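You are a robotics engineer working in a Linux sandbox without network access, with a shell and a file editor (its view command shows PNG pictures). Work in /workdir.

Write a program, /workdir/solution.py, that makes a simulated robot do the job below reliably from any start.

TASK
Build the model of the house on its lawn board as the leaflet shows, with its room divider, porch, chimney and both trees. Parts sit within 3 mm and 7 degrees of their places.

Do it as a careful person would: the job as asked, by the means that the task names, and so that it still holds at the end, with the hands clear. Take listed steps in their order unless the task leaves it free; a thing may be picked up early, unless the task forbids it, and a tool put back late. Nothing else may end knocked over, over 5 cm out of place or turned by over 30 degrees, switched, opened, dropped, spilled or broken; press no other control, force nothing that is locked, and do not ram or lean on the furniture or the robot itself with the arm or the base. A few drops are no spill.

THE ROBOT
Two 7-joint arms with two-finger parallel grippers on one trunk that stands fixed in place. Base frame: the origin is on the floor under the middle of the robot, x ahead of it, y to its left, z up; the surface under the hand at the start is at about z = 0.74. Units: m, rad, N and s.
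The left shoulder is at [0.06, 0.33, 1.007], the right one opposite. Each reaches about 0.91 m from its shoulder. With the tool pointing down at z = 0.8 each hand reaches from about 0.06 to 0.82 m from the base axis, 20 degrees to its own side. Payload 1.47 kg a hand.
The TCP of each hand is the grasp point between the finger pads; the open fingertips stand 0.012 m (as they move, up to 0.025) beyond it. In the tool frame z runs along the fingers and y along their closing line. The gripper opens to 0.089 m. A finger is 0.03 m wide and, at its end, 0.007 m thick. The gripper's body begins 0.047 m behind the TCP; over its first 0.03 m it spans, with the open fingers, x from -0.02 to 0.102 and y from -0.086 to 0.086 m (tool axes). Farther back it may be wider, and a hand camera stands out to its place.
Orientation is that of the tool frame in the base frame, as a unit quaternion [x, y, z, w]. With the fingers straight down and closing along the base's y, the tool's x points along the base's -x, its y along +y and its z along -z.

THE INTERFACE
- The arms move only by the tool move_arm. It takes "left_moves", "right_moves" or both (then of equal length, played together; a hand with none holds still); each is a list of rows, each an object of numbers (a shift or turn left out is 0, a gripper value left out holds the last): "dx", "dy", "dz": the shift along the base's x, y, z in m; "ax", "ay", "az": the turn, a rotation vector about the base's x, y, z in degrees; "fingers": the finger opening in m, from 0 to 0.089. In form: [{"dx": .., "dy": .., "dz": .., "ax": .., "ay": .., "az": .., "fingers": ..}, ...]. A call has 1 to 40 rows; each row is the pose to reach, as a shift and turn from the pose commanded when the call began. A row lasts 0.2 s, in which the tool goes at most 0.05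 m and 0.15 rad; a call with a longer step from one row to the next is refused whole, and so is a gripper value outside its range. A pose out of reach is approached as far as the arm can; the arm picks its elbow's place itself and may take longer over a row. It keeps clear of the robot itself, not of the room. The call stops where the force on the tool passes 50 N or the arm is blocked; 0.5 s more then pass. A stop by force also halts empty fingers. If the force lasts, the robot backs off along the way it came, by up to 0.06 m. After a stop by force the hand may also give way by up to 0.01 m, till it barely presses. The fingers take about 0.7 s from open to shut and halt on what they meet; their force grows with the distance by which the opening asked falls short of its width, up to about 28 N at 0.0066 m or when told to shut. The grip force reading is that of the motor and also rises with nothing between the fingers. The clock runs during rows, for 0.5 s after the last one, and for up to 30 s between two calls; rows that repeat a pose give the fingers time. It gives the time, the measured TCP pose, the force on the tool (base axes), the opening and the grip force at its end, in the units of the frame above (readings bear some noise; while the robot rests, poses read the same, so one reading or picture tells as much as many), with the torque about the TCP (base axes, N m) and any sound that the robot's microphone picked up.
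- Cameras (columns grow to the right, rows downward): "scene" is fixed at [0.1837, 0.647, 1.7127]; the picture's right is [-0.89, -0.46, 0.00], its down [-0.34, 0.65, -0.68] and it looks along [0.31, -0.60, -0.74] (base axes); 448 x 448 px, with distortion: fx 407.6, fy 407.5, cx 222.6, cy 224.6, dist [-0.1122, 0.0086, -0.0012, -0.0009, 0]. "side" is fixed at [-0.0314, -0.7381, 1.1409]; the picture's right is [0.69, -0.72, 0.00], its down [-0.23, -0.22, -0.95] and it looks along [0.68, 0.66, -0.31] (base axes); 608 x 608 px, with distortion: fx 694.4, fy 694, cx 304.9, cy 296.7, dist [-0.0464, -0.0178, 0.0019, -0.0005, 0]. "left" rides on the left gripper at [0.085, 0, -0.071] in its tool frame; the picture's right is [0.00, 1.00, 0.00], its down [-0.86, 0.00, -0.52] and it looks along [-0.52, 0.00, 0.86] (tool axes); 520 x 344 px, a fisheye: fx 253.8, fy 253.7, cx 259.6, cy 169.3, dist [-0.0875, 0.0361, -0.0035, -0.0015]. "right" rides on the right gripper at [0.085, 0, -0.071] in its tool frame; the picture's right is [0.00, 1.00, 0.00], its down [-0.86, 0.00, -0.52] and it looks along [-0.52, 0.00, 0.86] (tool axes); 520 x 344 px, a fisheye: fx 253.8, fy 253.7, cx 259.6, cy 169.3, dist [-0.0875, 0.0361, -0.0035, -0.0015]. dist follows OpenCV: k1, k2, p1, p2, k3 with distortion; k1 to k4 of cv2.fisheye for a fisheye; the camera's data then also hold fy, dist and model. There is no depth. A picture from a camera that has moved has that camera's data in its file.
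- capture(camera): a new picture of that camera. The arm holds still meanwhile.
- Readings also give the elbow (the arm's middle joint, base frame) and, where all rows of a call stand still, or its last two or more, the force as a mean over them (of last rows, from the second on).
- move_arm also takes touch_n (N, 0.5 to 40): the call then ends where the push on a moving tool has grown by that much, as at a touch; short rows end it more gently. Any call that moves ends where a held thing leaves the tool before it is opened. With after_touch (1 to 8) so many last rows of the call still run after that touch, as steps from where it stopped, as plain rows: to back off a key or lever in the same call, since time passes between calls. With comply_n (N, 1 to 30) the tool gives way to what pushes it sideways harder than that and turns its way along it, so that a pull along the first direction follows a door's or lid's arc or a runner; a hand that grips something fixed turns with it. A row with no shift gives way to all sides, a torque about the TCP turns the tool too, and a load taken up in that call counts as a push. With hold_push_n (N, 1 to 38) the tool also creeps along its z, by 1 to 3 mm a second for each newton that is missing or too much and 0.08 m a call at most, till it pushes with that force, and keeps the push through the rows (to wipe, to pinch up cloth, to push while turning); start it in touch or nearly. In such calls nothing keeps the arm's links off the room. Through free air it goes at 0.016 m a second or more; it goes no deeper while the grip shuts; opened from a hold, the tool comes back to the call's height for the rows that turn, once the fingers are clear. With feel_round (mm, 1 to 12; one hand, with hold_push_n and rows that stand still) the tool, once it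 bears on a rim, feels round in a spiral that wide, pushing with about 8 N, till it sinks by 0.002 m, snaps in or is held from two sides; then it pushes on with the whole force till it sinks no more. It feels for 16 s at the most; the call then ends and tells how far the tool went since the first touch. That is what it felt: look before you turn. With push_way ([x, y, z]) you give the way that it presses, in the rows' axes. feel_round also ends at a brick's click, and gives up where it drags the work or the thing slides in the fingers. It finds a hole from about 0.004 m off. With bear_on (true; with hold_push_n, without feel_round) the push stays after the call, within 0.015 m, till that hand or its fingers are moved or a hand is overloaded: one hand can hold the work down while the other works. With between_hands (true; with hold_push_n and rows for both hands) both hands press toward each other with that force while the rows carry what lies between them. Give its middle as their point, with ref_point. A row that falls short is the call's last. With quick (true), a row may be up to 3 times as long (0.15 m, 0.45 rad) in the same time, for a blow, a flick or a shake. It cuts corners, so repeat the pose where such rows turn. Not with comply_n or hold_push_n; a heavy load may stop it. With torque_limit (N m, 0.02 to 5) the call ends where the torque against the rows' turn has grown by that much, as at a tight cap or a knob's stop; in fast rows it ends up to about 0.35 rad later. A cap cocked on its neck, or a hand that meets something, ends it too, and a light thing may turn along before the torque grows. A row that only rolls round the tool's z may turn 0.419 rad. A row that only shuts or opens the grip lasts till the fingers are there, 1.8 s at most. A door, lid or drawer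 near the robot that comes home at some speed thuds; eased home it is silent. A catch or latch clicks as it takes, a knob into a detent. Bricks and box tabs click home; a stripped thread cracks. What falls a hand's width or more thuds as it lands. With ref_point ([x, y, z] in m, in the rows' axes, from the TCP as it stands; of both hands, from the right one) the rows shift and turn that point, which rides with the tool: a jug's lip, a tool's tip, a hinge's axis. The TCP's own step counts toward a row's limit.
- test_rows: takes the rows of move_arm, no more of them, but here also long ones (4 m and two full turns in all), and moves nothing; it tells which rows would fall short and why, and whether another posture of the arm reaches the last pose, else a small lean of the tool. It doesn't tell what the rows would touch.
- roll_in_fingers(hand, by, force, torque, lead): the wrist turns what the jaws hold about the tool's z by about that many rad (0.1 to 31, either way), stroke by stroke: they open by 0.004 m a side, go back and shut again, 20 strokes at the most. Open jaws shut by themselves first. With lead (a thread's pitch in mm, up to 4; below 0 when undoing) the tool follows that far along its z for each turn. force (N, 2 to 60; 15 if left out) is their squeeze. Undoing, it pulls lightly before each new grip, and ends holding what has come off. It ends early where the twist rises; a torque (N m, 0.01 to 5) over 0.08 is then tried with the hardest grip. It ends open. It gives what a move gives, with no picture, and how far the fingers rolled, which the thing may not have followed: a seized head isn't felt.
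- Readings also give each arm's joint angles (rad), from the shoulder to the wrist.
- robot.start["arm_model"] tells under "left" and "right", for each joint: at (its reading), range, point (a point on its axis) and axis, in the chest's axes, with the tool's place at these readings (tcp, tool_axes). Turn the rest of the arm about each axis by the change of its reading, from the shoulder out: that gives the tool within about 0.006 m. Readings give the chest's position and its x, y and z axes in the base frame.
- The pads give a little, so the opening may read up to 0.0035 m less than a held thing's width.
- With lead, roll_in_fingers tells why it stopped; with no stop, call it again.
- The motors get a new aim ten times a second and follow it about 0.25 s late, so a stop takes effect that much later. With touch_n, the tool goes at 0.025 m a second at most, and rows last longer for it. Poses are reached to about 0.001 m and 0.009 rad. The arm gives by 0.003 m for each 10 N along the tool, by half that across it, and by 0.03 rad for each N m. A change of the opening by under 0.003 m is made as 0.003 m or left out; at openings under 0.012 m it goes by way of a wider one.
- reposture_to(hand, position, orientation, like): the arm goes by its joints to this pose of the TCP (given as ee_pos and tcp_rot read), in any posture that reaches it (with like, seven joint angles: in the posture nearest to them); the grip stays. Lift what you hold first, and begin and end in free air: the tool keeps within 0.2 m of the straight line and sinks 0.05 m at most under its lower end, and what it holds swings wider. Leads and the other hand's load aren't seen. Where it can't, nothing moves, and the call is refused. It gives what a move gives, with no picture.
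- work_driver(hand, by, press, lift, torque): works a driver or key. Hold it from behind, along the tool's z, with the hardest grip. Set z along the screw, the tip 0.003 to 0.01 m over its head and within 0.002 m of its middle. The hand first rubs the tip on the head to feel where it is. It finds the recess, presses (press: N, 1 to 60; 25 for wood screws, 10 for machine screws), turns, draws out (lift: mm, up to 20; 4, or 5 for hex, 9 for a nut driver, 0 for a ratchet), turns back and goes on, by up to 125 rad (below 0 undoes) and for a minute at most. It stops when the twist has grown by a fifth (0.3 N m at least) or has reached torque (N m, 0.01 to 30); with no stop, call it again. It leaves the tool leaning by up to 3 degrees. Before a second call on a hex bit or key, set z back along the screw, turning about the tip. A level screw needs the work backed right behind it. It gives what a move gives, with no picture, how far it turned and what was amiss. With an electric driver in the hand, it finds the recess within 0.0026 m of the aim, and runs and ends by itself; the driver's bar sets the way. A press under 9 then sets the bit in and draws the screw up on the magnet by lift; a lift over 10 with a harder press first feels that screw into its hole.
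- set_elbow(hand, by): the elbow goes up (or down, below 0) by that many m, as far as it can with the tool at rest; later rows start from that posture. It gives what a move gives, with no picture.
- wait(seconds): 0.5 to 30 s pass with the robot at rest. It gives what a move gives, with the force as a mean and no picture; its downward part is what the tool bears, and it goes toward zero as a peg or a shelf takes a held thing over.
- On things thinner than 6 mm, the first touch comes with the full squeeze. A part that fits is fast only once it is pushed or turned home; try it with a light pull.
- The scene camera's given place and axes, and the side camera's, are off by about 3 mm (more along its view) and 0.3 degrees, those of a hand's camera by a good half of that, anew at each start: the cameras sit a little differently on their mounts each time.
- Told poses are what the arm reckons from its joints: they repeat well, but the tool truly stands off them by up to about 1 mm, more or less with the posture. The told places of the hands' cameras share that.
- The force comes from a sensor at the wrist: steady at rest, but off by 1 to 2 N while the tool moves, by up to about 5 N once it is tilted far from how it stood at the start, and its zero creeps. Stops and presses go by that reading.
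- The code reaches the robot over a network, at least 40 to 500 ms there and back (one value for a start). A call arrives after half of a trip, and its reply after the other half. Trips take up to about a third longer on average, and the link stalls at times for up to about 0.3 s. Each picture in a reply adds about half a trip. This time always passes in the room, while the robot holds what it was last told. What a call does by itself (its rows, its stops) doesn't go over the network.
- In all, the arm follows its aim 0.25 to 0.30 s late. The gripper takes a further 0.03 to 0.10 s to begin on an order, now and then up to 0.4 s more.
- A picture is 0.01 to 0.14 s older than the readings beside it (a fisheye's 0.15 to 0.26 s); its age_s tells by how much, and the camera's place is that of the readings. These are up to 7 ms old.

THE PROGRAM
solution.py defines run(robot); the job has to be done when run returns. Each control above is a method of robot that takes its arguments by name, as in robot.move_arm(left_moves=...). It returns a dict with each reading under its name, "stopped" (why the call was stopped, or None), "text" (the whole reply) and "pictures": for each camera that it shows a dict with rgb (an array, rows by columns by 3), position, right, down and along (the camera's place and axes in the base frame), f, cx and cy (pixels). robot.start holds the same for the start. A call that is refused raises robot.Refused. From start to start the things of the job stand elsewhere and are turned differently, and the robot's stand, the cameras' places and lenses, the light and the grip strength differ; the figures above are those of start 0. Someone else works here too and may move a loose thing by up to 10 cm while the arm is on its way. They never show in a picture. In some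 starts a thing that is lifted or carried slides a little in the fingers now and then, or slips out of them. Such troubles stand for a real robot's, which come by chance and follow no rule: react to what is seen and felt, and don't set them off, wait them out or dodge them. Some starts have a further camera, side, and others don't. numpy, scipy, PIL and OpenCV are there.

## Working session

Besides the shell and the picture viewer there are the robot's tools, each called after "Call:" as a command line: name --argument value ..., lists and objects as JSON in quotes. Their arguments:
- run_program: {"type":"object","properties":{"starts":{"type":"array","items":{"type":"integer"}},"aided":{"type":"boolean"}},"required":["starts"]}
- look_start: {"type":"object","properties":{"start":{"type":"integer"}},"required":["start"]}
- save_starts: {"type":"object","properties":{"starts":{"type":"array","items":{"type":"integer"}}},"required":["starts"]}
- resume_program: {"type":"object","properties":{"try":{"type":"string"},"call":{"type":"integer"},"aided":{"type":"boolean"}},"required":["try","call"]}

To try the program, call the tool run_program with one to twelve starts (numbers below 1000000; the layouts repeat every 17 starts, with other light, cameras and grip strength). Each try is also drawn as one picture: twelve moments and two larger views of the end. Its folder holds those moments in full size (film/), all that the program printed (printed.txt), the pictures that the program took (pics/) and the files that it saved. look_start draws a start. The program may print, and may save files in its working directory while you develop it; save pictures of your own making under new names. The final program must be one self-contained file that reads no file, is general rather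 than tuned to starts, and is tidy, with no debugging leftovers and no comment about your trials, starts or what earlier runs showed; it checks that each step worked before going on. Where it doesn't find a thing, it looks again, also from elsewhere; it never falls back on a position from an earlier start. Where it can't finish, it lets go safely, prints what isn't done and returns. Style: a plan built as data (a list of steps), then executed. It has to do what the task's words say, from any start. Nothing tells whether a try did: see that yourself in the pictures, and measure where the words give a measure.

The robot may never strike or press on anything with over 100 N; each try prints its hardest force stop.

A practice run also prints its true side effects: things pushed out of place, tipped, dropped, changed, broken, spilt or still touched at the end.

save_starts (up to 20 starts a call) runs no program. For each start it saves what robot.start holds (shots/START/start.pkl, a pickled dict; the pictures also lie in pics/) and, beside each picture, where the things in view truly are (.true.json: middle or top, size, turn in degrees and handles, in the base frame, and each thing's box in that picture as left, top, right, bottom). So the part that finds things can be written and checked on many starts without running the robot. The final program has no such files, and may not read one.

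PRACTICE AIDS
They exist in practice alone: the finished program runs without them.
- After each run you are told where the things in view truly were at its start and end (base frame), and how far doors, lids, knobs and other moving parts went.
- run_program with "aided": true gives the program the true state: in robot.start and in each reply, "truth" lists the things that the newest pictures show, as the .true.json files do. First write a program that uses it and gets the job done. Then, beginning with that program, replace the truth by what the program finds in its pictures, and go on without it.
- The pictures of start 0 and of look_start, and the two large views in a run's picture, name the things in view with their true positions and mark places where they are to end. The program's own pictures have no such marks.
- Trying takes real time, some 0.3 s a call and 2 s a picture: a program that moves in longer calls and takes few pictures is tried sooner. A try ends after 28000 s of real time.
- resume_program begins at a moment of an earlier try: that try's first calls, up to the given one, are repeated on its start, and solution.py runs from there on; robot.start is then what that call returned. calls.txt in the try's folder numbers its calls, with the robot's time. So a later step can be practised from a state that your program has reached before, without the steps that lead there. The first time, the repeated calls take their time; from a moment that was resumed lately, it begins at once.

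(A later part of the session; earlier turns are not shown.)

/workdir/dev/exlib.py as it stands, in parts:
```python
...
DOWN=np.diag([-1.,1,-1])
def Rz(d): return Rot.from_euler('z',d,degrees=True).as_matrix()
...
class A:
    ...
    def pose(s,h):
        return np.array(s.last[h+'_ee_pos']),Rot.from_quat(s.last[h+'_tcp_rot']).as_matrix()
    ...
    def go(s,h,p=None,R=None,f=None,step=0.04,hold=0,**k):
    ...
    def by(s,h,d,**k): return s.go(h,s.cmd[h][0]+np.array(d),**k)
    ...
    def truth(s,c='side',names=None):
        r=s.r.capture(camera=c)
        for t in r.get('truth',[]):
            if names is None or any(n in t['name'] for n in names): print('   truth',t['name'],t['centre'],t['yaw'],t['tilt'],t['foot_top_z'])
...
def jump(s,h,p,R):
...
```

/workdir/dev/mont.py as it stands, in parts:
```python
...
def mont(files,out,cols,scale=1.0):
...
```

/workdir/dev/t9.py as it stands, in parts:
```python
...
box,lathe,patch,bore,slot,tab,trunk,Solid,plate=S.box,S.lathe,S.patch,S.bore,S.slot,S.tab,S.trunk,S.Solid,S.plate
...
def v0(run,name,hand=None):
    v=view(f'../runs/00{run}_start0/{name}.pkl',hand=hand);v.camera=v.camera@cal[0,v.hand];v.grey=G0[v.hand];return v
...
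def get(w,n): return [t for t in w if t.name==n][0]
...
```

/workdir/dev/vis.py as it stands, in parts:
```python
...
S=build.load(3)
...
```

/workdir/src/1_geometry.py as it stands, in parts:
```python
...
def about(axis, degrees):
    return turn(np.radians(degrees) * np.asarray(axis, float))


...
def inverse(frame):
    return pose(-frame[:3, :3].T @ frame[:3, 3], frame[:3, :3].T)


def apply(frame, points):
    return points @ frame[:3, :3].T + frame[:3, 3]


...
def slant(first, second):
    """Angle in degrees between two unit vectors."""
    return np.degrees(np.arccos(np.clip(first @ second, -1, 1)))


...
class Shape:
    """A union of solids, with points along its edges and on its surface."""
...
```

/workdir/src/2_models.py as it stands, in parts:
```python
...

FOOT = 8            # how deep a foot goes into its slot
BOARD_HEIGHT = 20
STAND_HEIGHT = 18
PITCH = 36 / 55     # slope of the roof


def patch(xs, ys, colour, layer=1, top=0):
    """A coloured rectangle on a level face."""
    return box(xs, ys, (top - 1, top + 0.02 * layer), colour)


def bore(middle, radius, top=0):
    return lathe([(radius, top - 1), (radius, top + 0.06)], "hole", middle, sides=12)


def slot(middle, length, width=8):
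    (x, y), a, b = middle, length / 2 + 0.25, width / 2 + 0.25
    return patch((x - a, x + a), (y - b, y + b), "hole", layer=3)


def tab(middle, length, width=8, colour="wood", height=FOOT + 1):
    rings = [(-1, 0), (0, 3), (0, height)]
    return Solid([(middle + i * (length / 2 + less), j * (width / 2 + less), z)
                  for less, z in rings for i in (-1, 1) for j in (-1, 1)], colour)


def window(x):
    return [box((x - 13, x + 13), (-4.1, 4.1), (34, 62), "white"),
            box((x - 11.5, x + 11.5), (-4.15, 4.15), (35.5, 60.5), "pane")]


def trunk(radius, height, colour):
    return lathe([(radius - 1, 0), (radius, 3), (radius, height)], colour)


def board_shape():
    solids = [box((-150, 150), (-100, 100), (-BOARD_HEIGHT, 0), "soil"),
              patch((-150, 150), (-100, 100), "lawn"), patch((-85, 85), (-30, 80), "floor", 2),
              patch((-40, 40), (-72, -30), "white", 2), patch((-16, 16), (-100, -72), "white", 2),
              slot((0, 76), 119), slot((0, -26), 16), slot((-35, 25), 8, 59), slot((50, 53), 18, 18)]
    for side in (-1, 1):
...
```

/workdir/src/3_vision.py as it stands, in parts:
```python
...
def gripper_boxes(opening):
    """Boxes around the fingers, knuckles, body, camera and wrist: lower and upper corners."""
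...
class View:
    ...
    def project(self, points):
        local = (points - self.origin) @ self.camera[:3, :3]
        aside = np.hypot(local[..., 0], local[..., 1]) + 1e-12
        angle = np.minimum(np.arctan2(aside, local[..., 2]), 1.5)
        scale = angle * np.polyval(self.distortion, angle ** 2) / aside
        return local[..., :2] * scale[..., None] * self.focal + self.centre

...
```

View /workdir/view/a.png

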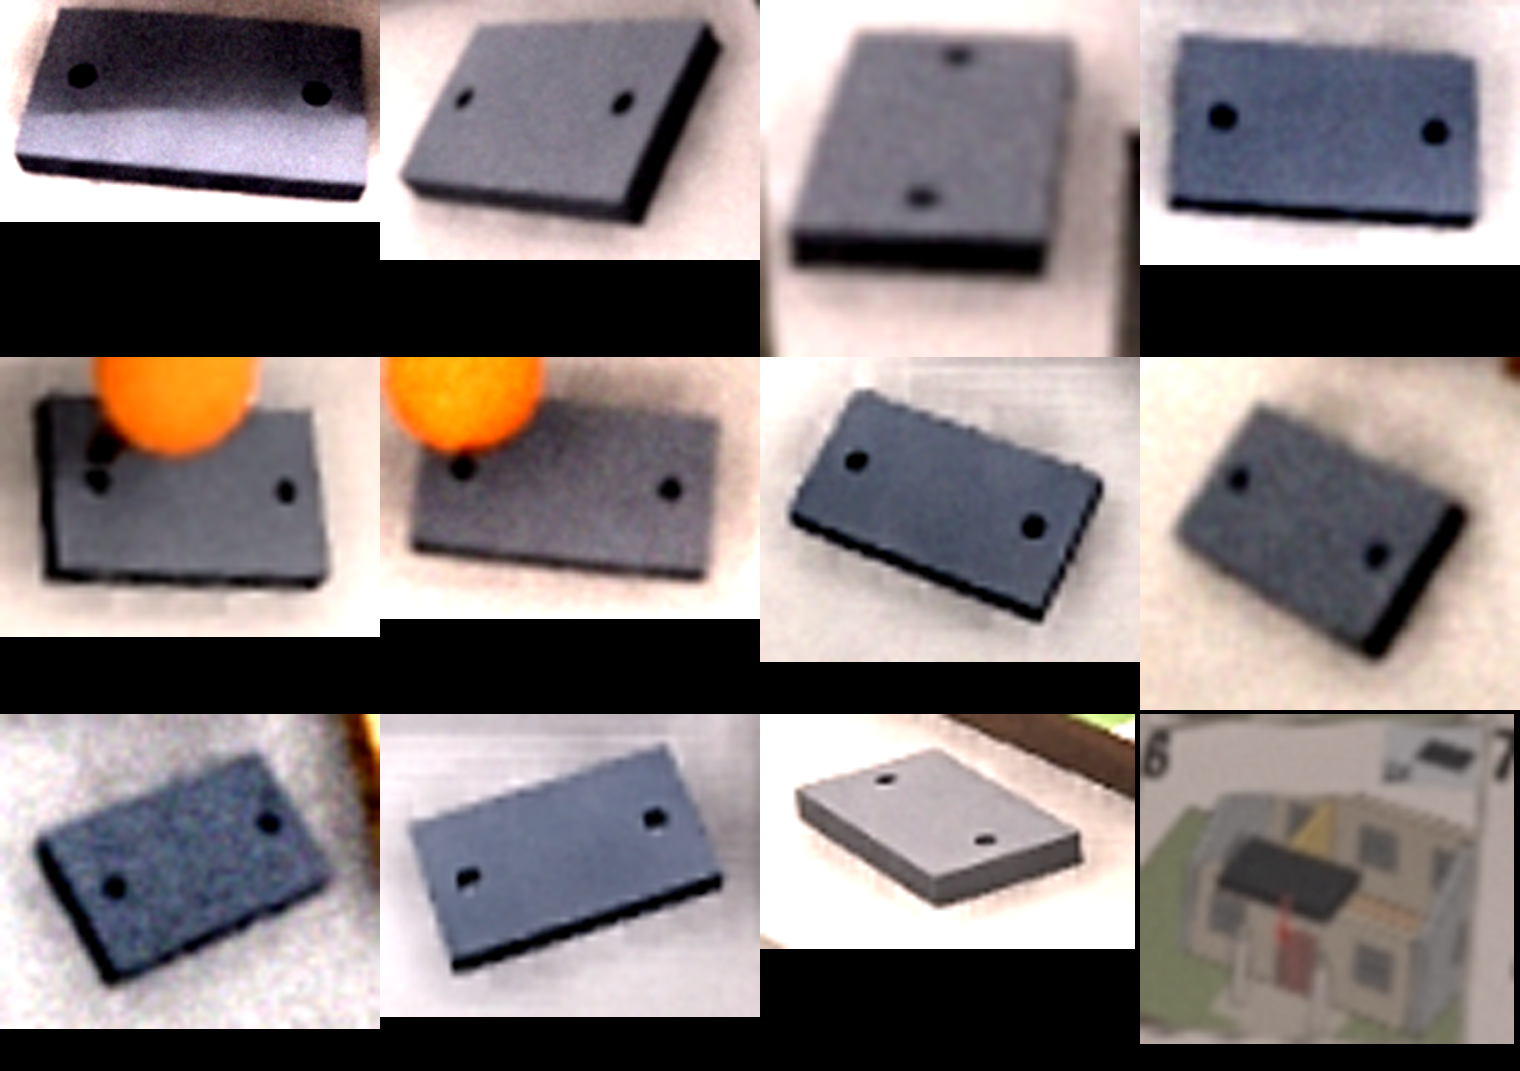

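```bash
cd /workdir; cat > dev/ex6.py <<'E'
def run(robot):
    a=A(robot)
    a.jump('right',[0.28,-0.52,1.05],Rz(180)@DOWN)
    a.jump('left',[0.56,0.0,0.95],Rz(180)@DOWN)
    r=robot.test_rows(left_moves=[{'dx':0.1},{'dx':0.3},{'dx':0.0,'az':170},{'dx':0.0,'az':340}]);print({k:v for k,v in r.items()})
    r=robot.test_rows(left_moves=[{'dx':0.02}]);print({k:v for k,v in r.items()})
    a.go('left',[0.56,0.0,0.785],f=0.089)
    r=a.by('left',[0,0,-0.02],step=0.002,touch_n=5);print(r['text'][-400:].split('\n')[-3:],r['stopped'])
    for n,d in ((8,0.02),(15,0.02),(25,0.04)):
        a.by('left',[0,0,0],hold=6,hold_push_n=n)
        r=a.by('left',[d,0,0],step=0.004,hold_push_n=n);a.truth('scene',['board'])
        a.cmd['left']=a.pose('left')
    print(r['text'].split('\n')[-3:],r['text'].split('\n')[:2])
    a.by('left',[0,0,0.15],f=0.0)
    a.go('left',[0.59,0.228,0.93],Rz(90)@DOWN)
    a.go('left',[0.59,0.228,0.795])
    a.by('left',[0,0,-0.02],step=0.002,touch_n=5)
    for n,d in ((8,-0.02),(15,-0.02)):
        a.by('left',[0,0,0],hold=6,hold_push_n=n)
        a.by('left',[d,0,0],step=0.004,hold_push_n=n);a.truth('scene',['divider','rack'])
        a.cmd['left']=a.pose('left')
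    a.by('left',[0,0,0.15])
E
cat dev/exlib.py dev/ex6.py > solution.py
```

```text
(no output)
```

Call:
run_program --starts '[0]' --aided true

```text
start 0: the program ran to its end; ended at 45 s after 26 calls; force stops 0; side effects: none; picture: runs/007_start0/film.png
truly, at the start (base frame, m): room divider middle [0.603, 0.296, 0.784], turned -92.0 degrees; doorway wall middle [0.647, 0.295, 0.788], turned -92.0 degrees; window wall middle [0.691, 0.293, 0.788], turned -92.0 degrees; gable wall middle [0.735, 0.291, 0.806], turned -92.0 degrees; gable wall middle [0.779, 0.289, 0.806], turned -92.0 degrees; model door middle [0.482, -0.214, 0.777], turned -90.0 degrees; porch column middle [0.482, -0.27, 0.782], turned -90.0 degrees; porch column middle [0.482, -0.326, 0.782], turned -90.0 degrees; model fir middle [0.441, -0.135, 0.755], turned -34.0 degrees; model maple middle [0.464, -0.421, 0.772], turned 47.0 degrees; model chimney middle [0.538, -0.326, 0.818], turned -90.0 degrees; porch canopy middle [0.476, 0.026, 0.745], turned -96.0 degrees; model roof middle [0.682, -0.34, 0.771], turned 111.0 degrees; small parts holder middle [0.51, -0.27, 0.749], turned -90.0 degrees; lawn board middle [0.63, 0.0, 0.75], turned -90.0 degrees
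truly, at the end (base frame, m): room divider middle [0.603, 0.296, 0.784], turned -92.0 degrees; doorway wall middle [0.647, 0.295, 0.788], turned -92.0 degrees; window wall middle [0.691, 0.293, 0.788], turned -92.0 degrees; gable wall middle [0.735, 0.291, 0.806], turned -92.0 degrees; gable wall middle [0.779, 0.289, 0.806], turned -92.0 degrees; model door middle [0.482, -0.214, 0.777], turned -90.0 degrees; porch column middle [0.482, -0.27, 0.782], turned -90.0 degrees; porch column middle [0.482, -0.326, 0.782], turned -90.0 degrees; model fir middle [0.441, -0.135, 0.755], turned -34.0 degrees; model maple middle [0.464, -0.421, 0.772], turned 47.0 degrees; model chimney middle [0.538, -0.326, 0.818], turned -90.0 degrees; porch canopy middle [0.476, 0.026, 0.745], turned -96.0 degrees; model roof middle [0.682, -0.34, 0.771], turned 111.0 degrees; wall holder middle [0.691, 0.293, 0.749], turned -92.0 degrees; lawn board middle [0.63, 0.0, 0.75], turned -90.0 degrees
 1.7, 15.3] M [0.18, 0.14, 0.05] w 0.0901 1.6 t 18.4 []
go left [ 0.599  -0.0014  0.7715] err mm [ 0.2 -0.4 -3.2] deg [0.   0.   0.11] F [-3.7, -0.5, 4.4] M [0.16, -0.2, 0.05] w 0.0916 2.9 t 20.3 []
   truth lawn board [0.63, 0.0, 0.75] -90.0 0 [0.74, 0.76]
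go left [ 0.5992 -0.0018  0.7683] err mm [ 1.3 -0.1 -0.3] deg [ 0.11 -0.23  0.  ] F [-11.0, 4.2, 25.2] M [0.25, 0.27, 0.05] w 0.0916 3.2 t 22.8 []
go left [ 0.6392 -0.0018  0.7683] err mm [  0.6  -0.9 -13.5] deg [-0.11 -0.34  0.  ] F [-10.5, 1.9, 19.5] M [0.14, -0.06, 0.07] w 0.0916 0.0 t 25.8 []
   truth lawn board [0.63, 0.0, 0.75] -90.0 0 [0.74, 0.76]
["left joints allow a turn about the tool's z of: [4.014, -2.793]", 'chest position: [-0.0006, -0.0002, 1.0069]', 'chest axes: [[1.0, 0.0, 0.0006], [0.0, 1.0, 0.0], [-0.0006, 0.0, 1.0]]'] ['time_s: 25.8', 'left_ee_pos: [0.6398, -0.0027, 0.7548]']
go left [ 0.6398 -0.0027  0.9048] err mm [  0.    3.4 -77.4] deg [0.11 0.57 0.23] F [0.7, -0.4, -0.1] M [0.1, 0.11, 0.0] w 0.0 14.5 t 27.2 ['stopped in row 3 (left hand): the held thing left the tool; the commanded pose is now the measured one']
go left [0.59  0.228 0.93 ] err mm [-1.2  0.1 -0.8] deg [-0.24 -0.08 -0.08] F [-0.3, 0.3, -0.3] M [-0.04, -0.04, 0.01] w 0.0 22.8 t 30.6 []
go left [0.59  0.228 0.795] err mm [-0.7 -0.2  0.5] deg [0. 0. 0.] F [-0.2, 0.3, 0.1] M [-0.05, -0.02, 0.01] w 0.0 23.0 t 32.1 []
go left [0.59  0.228 0.775] err mm [-0.2 -0.1  7.8] deg [ 0.16 -0.    0.  ] F [0.2, -0.2, 0.3] M [0.03, 0.03, 0.0] w 0.0 22.5 t 34.9 ["stopped in row 10 (left hand): the force on the tool changed by as much as was asked; the commanded pose now lies on the row's line, as far along as t"]
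go left [0.5898 0.2279 0.7828] err mm [ 0.4 -0.1 -0.1] deg [-0.08 -0.08 -0.  ] F [-2.8, -0.1, 7.4] M [-0.02, 0.12, 0.04] w 0.0 22.1 t 37.0 []
go left [0.5698 0.2279 0.7828] err mm [5.1 0.  0. ] deg [-0.16 -0.97 -0.  ] F [4.6, 0.3, 7.3] M [-0.03, -0.08, -0.02] w 0.0 23.0 t 38.9 []
   truth room divider [0.603, 0.296, 0.784] -92.0 0 [0.75, 0.818]
go left [0.5749 0.2279 0.7828] err mm [-0.1  0.   0. ] deg [ 0.08 -0.08  0.  ] F [1.0, 1.9, 14.9] M [0.06, -0.05, -0.03] w 0.0 22.4 t 41.4 []
go left [0.5549 0.2279 0.7828] err mm [ -0.9  -0.2 -18.3] deg [0.08 0.41 0.  ] F [0.6, 1.2, 12.0] M [0.07, 0.03, -0.03] w 0.0 23.0 t 43.4 []
   truth room divider [0.603, 0.296, 0.784] -92.0 0 [0.75, 0.818]
go left [0.554  0.2277 0.9145] err mm [-4.5  0.8 -8. ] deg [0.08 0.57 0.16] F [-0.1, 0.1, 0.0] M [-0.02, -0.02, 0.0] w 0.0 22.9 t 45.4 []
```

```bash
cd /workdir; head -c 4200 runs/007_start0/printed.txt | cut -c1-900; cat runs/007_start0/calls.txt | sed -n 1,12p | cut -c1-200
```

```text
jump right [ 0.28 -0.52  1.05] err [ 0.2 -0.2  0. ] [-0.   -0.23 -0.11] q0 [1.595, -0.761, -0.983, 2.089, -0.611, 1.543, -2.354] like [-0.7  -0.65 -0.01  2.37 -0.    1.42 -0.71] 0.0 got [-0.682, -0.651, -0.023, 2.374, -0.012, 1.417, -0.696] dt 3.4 []
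jump left [0.56 0.   0.95] err [ 0.3 -0.2  0.3] [ 0.11  0.11 -0.23] q0 [-0.415, 0.133, -0.229, 1.735, 0.03, 1.279, 2.491] like [ 0.65  0.45 -0.09  1.48  0.04  1.2   0.56] 0.0 got [0.639, 0.457, -0.07, 1.48, 0.031, 1.208, 0.56] dt 3.3 []
{'stopped': None, 'text': 'left hand would fall short: row 2, 3, 4 (row 2: the arm is stretched; short by 0.187 m and 0.0 rad; another posture of the arm reaches the last pose)', 'left hand would fall short': 'row 2, 3, 4 (row 2: the arm is stretched; short by 0.187 m and 0.0 rad; another posture of the arm reaches the last pose)', 'truth': [{'name': 'room divider', 'centre': [0.603, 0.296, 0.784], 'size': [0.093, 0.008, 0.068], 'yaw': -92.0, 'tilt': 0, 'foot_top_z': [0.75, 0.818]}, {'name': 'doorway wall', 'centre': [0.647, 0.295, 0.788], 'size': [0.153, 0.008, 0.075], 'yaw': -92.0, 'tilt': 0, 'foot_top_z': [0.75, 0.825]}, {'name': 'window wall', 'centre': [0.691, 0.293, 0.788], 'size': [0.153, 0.008, 0.075], 'yaw': -92.0, 'tilt': 0, 'foot_top_z': [0.75, 0.825]}, {'name': 'gable wall', 'centre': [0.735, 0.291, 0.806], 'size': [0.11, 0.008, 0.111], 'yaw': -92.0, 'tilt': 0, 'foot_top_z': 
{'stopped': None, 'text': 'every row is in reach', 'every row is in reach': '', 'truth': [{'name': 'room divider', 'centre': [0.603, 0.296, 0.784], 'size': [0.093, 0.008, 0.068], 'yaw': -92.0, 'tilt': 0, 'foot_top_z': [0.75, 0.818]}, {'name': 'doorway wall', 'centre': [0.647, 0.295, 0.788], 'size': [0.153, 0.008, 0.075], 'yaw': -92.0, 'tilt': 0, 'foot_top_z': [0.75, 0.825]}, {'name': 'window wall', 'centre': [0.691, 0.293, 0.788], 'size': [0.153, 0.008, 0.075], 'yaw': -92.0, 'tilt': 0, 'foot_top_z': [0.75, 0.825]}, {'name': 'gable wall', 'centre': [0.735, 0.291, 0.806], 'size': [0.11, 0.008, 0.111], 'yaw': -92.0, 'tilt': 0, 'foot_top_z': [0.75, 0.861]}, {'name':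 'gable wall', 'centre': [0.779, 0.289, 0.806], 'size': [0.11, 0.008, 0.111], 'yaw': -92.0, 'tilt': 0, 'foot_top_z': [0.75, 0.861]}, {'name': 'model door', 'centre': [0.482, -0.214, 0.777], 'size': [0.024, 0.008, 0.052], 'yaw': -9
1 3.4 s reposture_to
2 6.7 s reposture_to
3 6.9 s test_rows
4 7.2 s test_rows
5 9.1 s move_arm
6 11.8 s move_arm
7 13.9 s move_arm
8 15.9 s move_arm
9 16.1 s capture
10 18.4 s move_arm
11 20.3 s move_arm
12 20.6 s capture
```

```bash
cd /workdir; sed -n 5,14p runs/007_start0/printed.txt | cut -c1-420
```

```text
go left [0.56  0.    0.785] err mm [ 0.   0.4 -0.1] deg [ 0.11  0.11 -0.11] F [-0.1, 0.0, 0.2] M [-0.01, -0.02, 0.0] w 0.0887 0.0 t 9.1 []
go left [0.56  0.    0.765] err mm [0.6 0.1 7.9] deg [ 0.11  0.11 -0.11] F [0.3, 0.3, 0.4] M [-0.01, 0.0, -0.01] w 0.0887 0.1 t 11.8 ["stopped in row 10 (left hand): the force on the tool changed by as much as was asked; the commanded pose now lies on the row's line, as far along as t"]
['chest position: [0.0001, -0.0, 1.0069]', 'chest axes: [[1.0, 0.0, 0.0], [0.0, 1.0, 0.0], [0.0, 0.0, 1.0]]', "stopped in row 10 (left hand): the force on the tool changed by as much as was asked; the commanded pose now lies on the row's line, as far along as the tool got"] stopped in row 10 (left hand): the force on the tool changed by as much as was asked; the commanded pose now lies on the row's line, as far along
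go left [0.5606 0.0001 0.7729] err mm [ 0.1 -0.5 -0.2] deg [-0.   -0.11 -0.11] F [-3.7, 2.5, 8.9] M [0.12, 0.06, -0.01] w 0.0891 0.1 t 13.9 []
go left [0.5806 0.0001 0.7729] err mm [-1.6 -1.5 -1.4] deg [-0.11 -0.11 -0.11] F [-5.1, 0.7, 8.8] M [-0.07, 0.05, 0.04] w 0.0901 2.6 t 15.9 []
   truth lawn board [0.63, 0.0, 0.75] -90.0 0 [0.74, 0.76]
go left [ 0.579  -0.0014  0.7715] err mm [ 0.  -0.4  0. ] deg [ 0.23 -0.    0.11] F [-7.7, 1.7, 15.3] M [0.18, 0.14, 0.05] w 0.0901 1.6 t 18.4 []
go left [ 0.599  -0.0014  0.7715] err mm [ 0.2 -0.4 -3.2] deg [0.   0.   0.11] F [-3.7, -0.5, 4.4] M [0.16, -0.2, 0.05] w 0.0916 2.9 t 20.3 []
   truth lawn board [0.63, 0.0, 0.75] -90.0 0 [0.74, 0.76]
go left [ 0.5992 -0.0018  0.7683] err mm [ 1.3 -0.1 -0.3] deg [ 0.11 -0.23  0.  ] F [-11.0, 4.2, 25.2] M [0.25, 0.27, 0.05] w 0.0916 3.2 t 22.8 []
```

View /workdir/runs/007_start0/film.png

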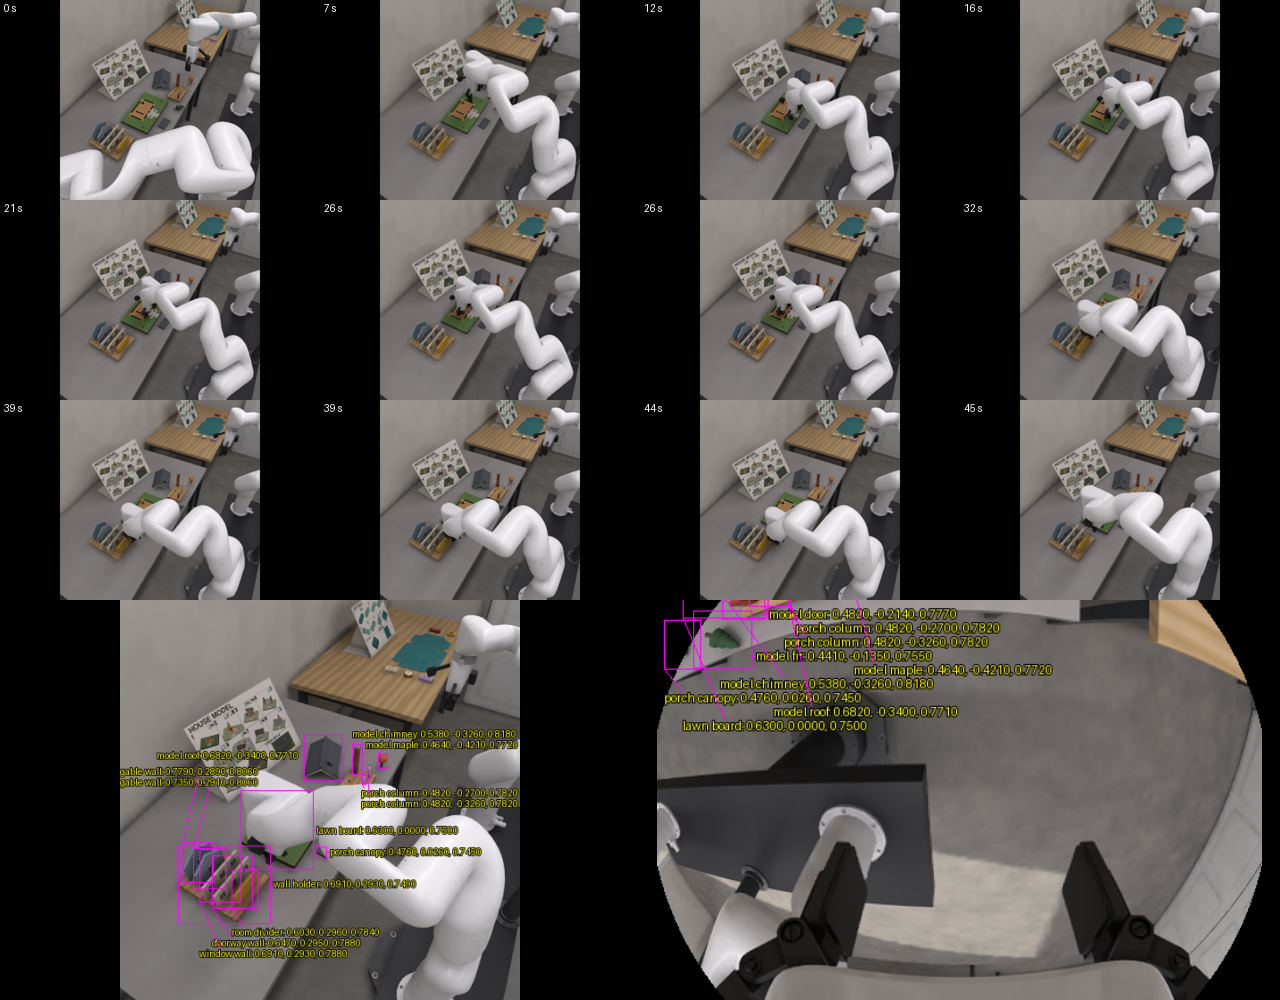

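```bash
cd /workdir; python3 - <<'E'
s=open('src/2_models.py').read()
a=s.index('FOOT = 8 ')
s=s[:a]+'''FOOT = 8            # how deep a foot goes into its slot
BOARD_HEIGHT = 20
STAND_HEIGHT = 18
PITCH = 36 / 55     # slope of the roof
RIDGE = 48.5        # height of the roof's underside, at the ridge, over its lowest edge


def patch(xs, ys, colour, layer=1):
    """A coloured rectangle on a level face."""
    return box(xs, ys, (-1, 0.02 * layer), colour)


def bore(middle, radius):
    return lathe([(radius, -1), (radius, 0.06)], "hole", middle, sides=12)


def slot(middle, length, width=8):
    (x, y), a, b = middle, length / 2 + 0.1, width / 2 + 0.1
    return patch((x - a, x + a), (y - b, y + b), "hole", layer=3)


def tab(middle, length, width=8, colour="wood", height=FOOT + 1):
    rings = [(-1, 0), (0, 3), (0, height)]
    return Solid([(middle + i * (length / 2 + less), j * (width / 2 + less), z)
                  for less, z in rings for i in (-1, 1) for j in (-1, 1)], colour)


def window(x):
    return box((x - 10.8, x + 10.8), (-4.1, 4.1), (34.3, 58), "pane")


def post(radius, height, colour):
    return lathe([(radius - 1, 0), (radius, 3), (radius, height)], colour)


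def board_shape():
    solids = [box((-150, 150), (-100, 100), (-BOARD_HEIGHT, 0), "soil"),
              patch((-150, 150), (-100, 100), "lawn"), patch((-85.2, 85.2), (-30.1, 80.1), "floor", 2),
              patch((-40.2, 40.2), (-72, -30.1), "white", 2), patch((-16.2, 16.2), (-100, -72), "white", 2),
              slot((0, 76), 120), slot((0, -26), 16), slot((-35, 25), 8, 60), slot((50, 53), 18, 18)]
    for side in (-1, 1):
        solids += [slot((81 * side, 25), 8, 80), slot((43 * side, -26), 40),
                   bore((28 * side, -54), 5.2), bore((122 * side, -55), 4.1)]
    return Shape(solids, spacing=5 * MM)


def roof_shape():
    def slab(section, side, ys, colour):
        return Solid([(x, side * y, RIDGE - PITCH * y + z) for x, z in section for y in ys], colour)

    solids = [box((-96, 96), (-4.8, 4.8), (RIDGE, 63), "slate"),
              slab(itertools.product((40, 60), (4.6, 5.7)), 1, (18, 38), "hole")]
    for side in (-1, 1):
        solids.append(slab(itertools.product((-96, 96), (0, 5.6)), side, (0, 66.2), "slate"))
        solids += [slab([(86 * end, 1), (92 * end, 1), (92 * end, -5.2), (91 * end, -5.2)], side, (0, 66), "white")
                   for end in (-1, 1)]
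    return Shape(solids, spacing=4 * MM)


def make_shapes():
    ball = [(19 * np.sin(a), 44 - 19 * np.cos(a)) for a in np.linspace(0.15, np.pi - 0.15, 10)]
    tiers = [[(17, 26.3), (17, 34.3), (8.5, 46)], [(13.5, 44.5), (13.5, 51.5), (7, 66)],
             [(9, 64), (9, 69.5), (2.5, 85)]]
    return {
        "board": board_shape(),
        "rack": Shape([box((-82, 82), (-110, 110), (-STAND_HEIGHT, 0), "wood"),
                       slot((0, -88), 60), slot((-43, -44), 40), slot((43, -44), 40),
                       slot((0, 0), 120), slot((0, 44), 80), slot((0, 88), 80)], spacing=5 * MM),
        "holder": Shape([box((-80, 80), (-50, 50), (-STAND_HEIGHT, 0), "wood"),
                         slot((-56, -28), 16), bore((0, -28), 5.2), bore((56, -28), 5.2),
                         bore((-56, 28), 4.1), bore((0, 28), 4.1), slot((56, 28), 18, 18)], spacing=4 * MM),
        "divider": Shape([box((-46.5, 46.5), (-4, 4), (FOOT, 68), "yellow"), tab(0, 60)]),
        "door": Shape([box((-12, 12), (-4, 4), (FOOT, 52), "red"), tab(0, 16)], spacing=2 * MM),
        "doorway wall": Shape([box((-76.5, -13), (-4, 4), (FOOT, 75), "cream"),
                               box((13, 76.5), (-4, 4), (FOOT, 75), "cream"),
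                               box((-20, 20), (-4, 4), (54, 75), "cream"),
                               tab(-43, 40), tab(43, 40), window(-52), window(52)]),
        "window wall": Shape([box((-76.5, 76.5), (-4, 4), (FOOT, 75), "cream"), tab(0, 120),
                              window(-50), window(0), window(50)]),
        "gable": Shape([plate([(-55, FOOT), (55, FOOT), (55, 75), (0, 111), (-55, 75)], (-4, 4), "blue"),
                        tab(0, 80), window(0)]),
        "column": Shape([post(5, 56, "white"), lathe([(2.6, 55), (2.6, 61.5), (1.8, 64)], "white", sides=12)],
                        spacing=2 * MM),
        "canopy": Shape([box((-40, 40), (-23, 23), (0, 10), "slate")]
                        + [lathe([(2.9, -0.06), (2.9, 10.06)], "hole", (x, 0), 12) for x in (-28, 28)]),
        "roof": roof_shape(),
        "chimney": Shape([tab(0, 17.7, 17.7, "brick", 132), box((-11, 11), (-11, 11), (130.5, 136), "stone")]),
        "maple": Shape([post(4, 28, "bark"), lathe(ball, "orange", sides=24)], spacing=2 * MM),
        "fir": Shape([post(4, 28, "bark")] + [lathe(tier, "needles") for tier in tiers], spacing=2 * MM),
    }


SHAPES = make_shapes()
ROUND = ("column", "maple", "fir")
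TURNS_ALIKE = {"roof": 1, "chimney": 4, **dict.fromkeys(ROUND, 24)}

# The ways in which a part can lie on a level surface: turns away from upright.
LYING = {"column": [(Y, 90)], "chimney": [(Y, 89)], "fir": [(Y, 101), (Y, 64)], "maple": [(Y, 70)],
         "roof": [(X, 138), (X, -138)], "canopy": [(X, 90)]}


def socket(x, y, degrees=0, z=-FOOT):
    """The pose of a part on a board or stand, from millimetres."""
    return pose(np.array([x, y, z]) * MM, about(Z, degrees))


STOCK = {
    "rack": [("divider", socket(0, -88)), ("doorway wall", socket(0, -44)), ("window wall", socket(0, 0)),
             ("gable", socket(0, 44)), ("gable", socket(0, 88))],
    "holder": [("door", socket(-56, -28)), ("column", socket(0, -28)), ("column", socket(56, -28)),
               ("chimney", socket(56, 28))],
}
TREE_SOCKETS = [socket(-56, 28), socket(0, 28)]


class Thing:
    """Something on the table and where it is believed to be; it moves with its base, if it has one."""

    def __init__(self, name, shape, local=None, base=None):
        self.name, self.shape, self.local, self.base = name, shape, local, base

    @property
    def frame(self):
        return self.local if self.base is None else self.base.frame @ self.local

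    @frame.setter
    def frame(self, frame):
        self.local = frame if self.base is None else inverse(self.base.frame) @ frame

    @property
    def middle(self):
        return apply(self.frame, self.shape.middle)

    def attach(self, base):
        frame, self.base = self.frame, base
        self.frame = frame

    def symmetries(self):
        count = TURNS_ALIKE.get(self.name, 2)
        return np.array([pose(rotation=about(Z, 360 * k / count)) for k in range(count)])

    def resting(self, rotation, level):
        """The pose over the origin in which it touches a level surface."""
        return pose((0, 0, level - (self.shape.hull @ rotation[2]).min()), rotation)

    def error(self, goal):
        """Distance and angle from a pose, allowing for its symmetry."""
        distance = np.linalg.norm(self.middle - apply(goal, self.shape.middle))
        if self.name in ROUND:
            return distance, slant(self.frame[:3, 2], goal[:3, 2])
        return distance, min(gap(self.frame, goal @ symmetry)[1] for symmetry in self.symmetries())
'''
open('src/2_models.py','w').write(s)
E
cd dev; cat > t12.py <<'E'
from t9 import *
ims=[]
def tool(v,h): l=v.last;return S.pose(l[h+'_ee_pos'],S.Rotation.from_quat(l[h+'_tcp_rot']).as_matrix())
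import itertools
def show(v,h,w):
    T=tool(v,h);im=np.clip(255*(v.image[...,::-1]/255)**.6,0,255).astype(np.uint8).copy();sc=2.4
    im=cv2.resize(im,None,fx=sc,fy=sc,interpolation=cv2.INTER_CUBIC)
    for k,(lo,hi) in enumerate(S.gripper_boxes(w)):
        c=np.array(list(itertools.product(*zip(lo,hi))))
        for i in range(8):
            for j in (1,2,4):
                if not i&j:
                    p=(v.project(S.apply(T,np.linspace(c[i],c[i|j],8)))+.5)*sc-.5
                    cv2.polylines(im,[np.round(p*16).astype(np.int32)],False,[(0,0,255),(0,200,0),(255,0,0),(0,200,255),(255,0,255)][k%5],1,cv2.LINE_AA,4)
    p=(v.project(T[:3,3])*sc).astype(int);return im[max(0,p[1]-110):p[1]+330,max(0,p[0]-260):p[0]+260][::-1,::-1]
for n in ('hand_8','hand_25','hand_80'):
    v=v0(4,n,'right');print(v.last['left_grip_width'],v.last['left_ee_pos']);ims.append(show(v,'left',v.last['left_grip_width']))
for r,n,h in ((5,'roof_face','right'),(5,'roof_edge','right'),(5,'roof_diag','right')):
    v=v0(r,n,'left');ims.append(show(v,h,v.last[h+'_grip_width']))
mont(ims,'../view/a.png',3)
E
python3 t12.py
```

```text
Traceback (most recent call last):
  File "/workdir/dev/t12.py", line 1, in <module>
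    from t9 import *
  File "/workdir/dev/t9.py", line 4, in <module>
    box,lathe,patch,bore,slot,tab,trunk,Solid,plate=S.box,S.lathe,S.patch,S.bore,S.slot,S.tab,S.trunk,S.Solid,S.plate
                                                                                              ^^^^^^^
AttributeError: module 'sol' has no attribute 'trunk'
```

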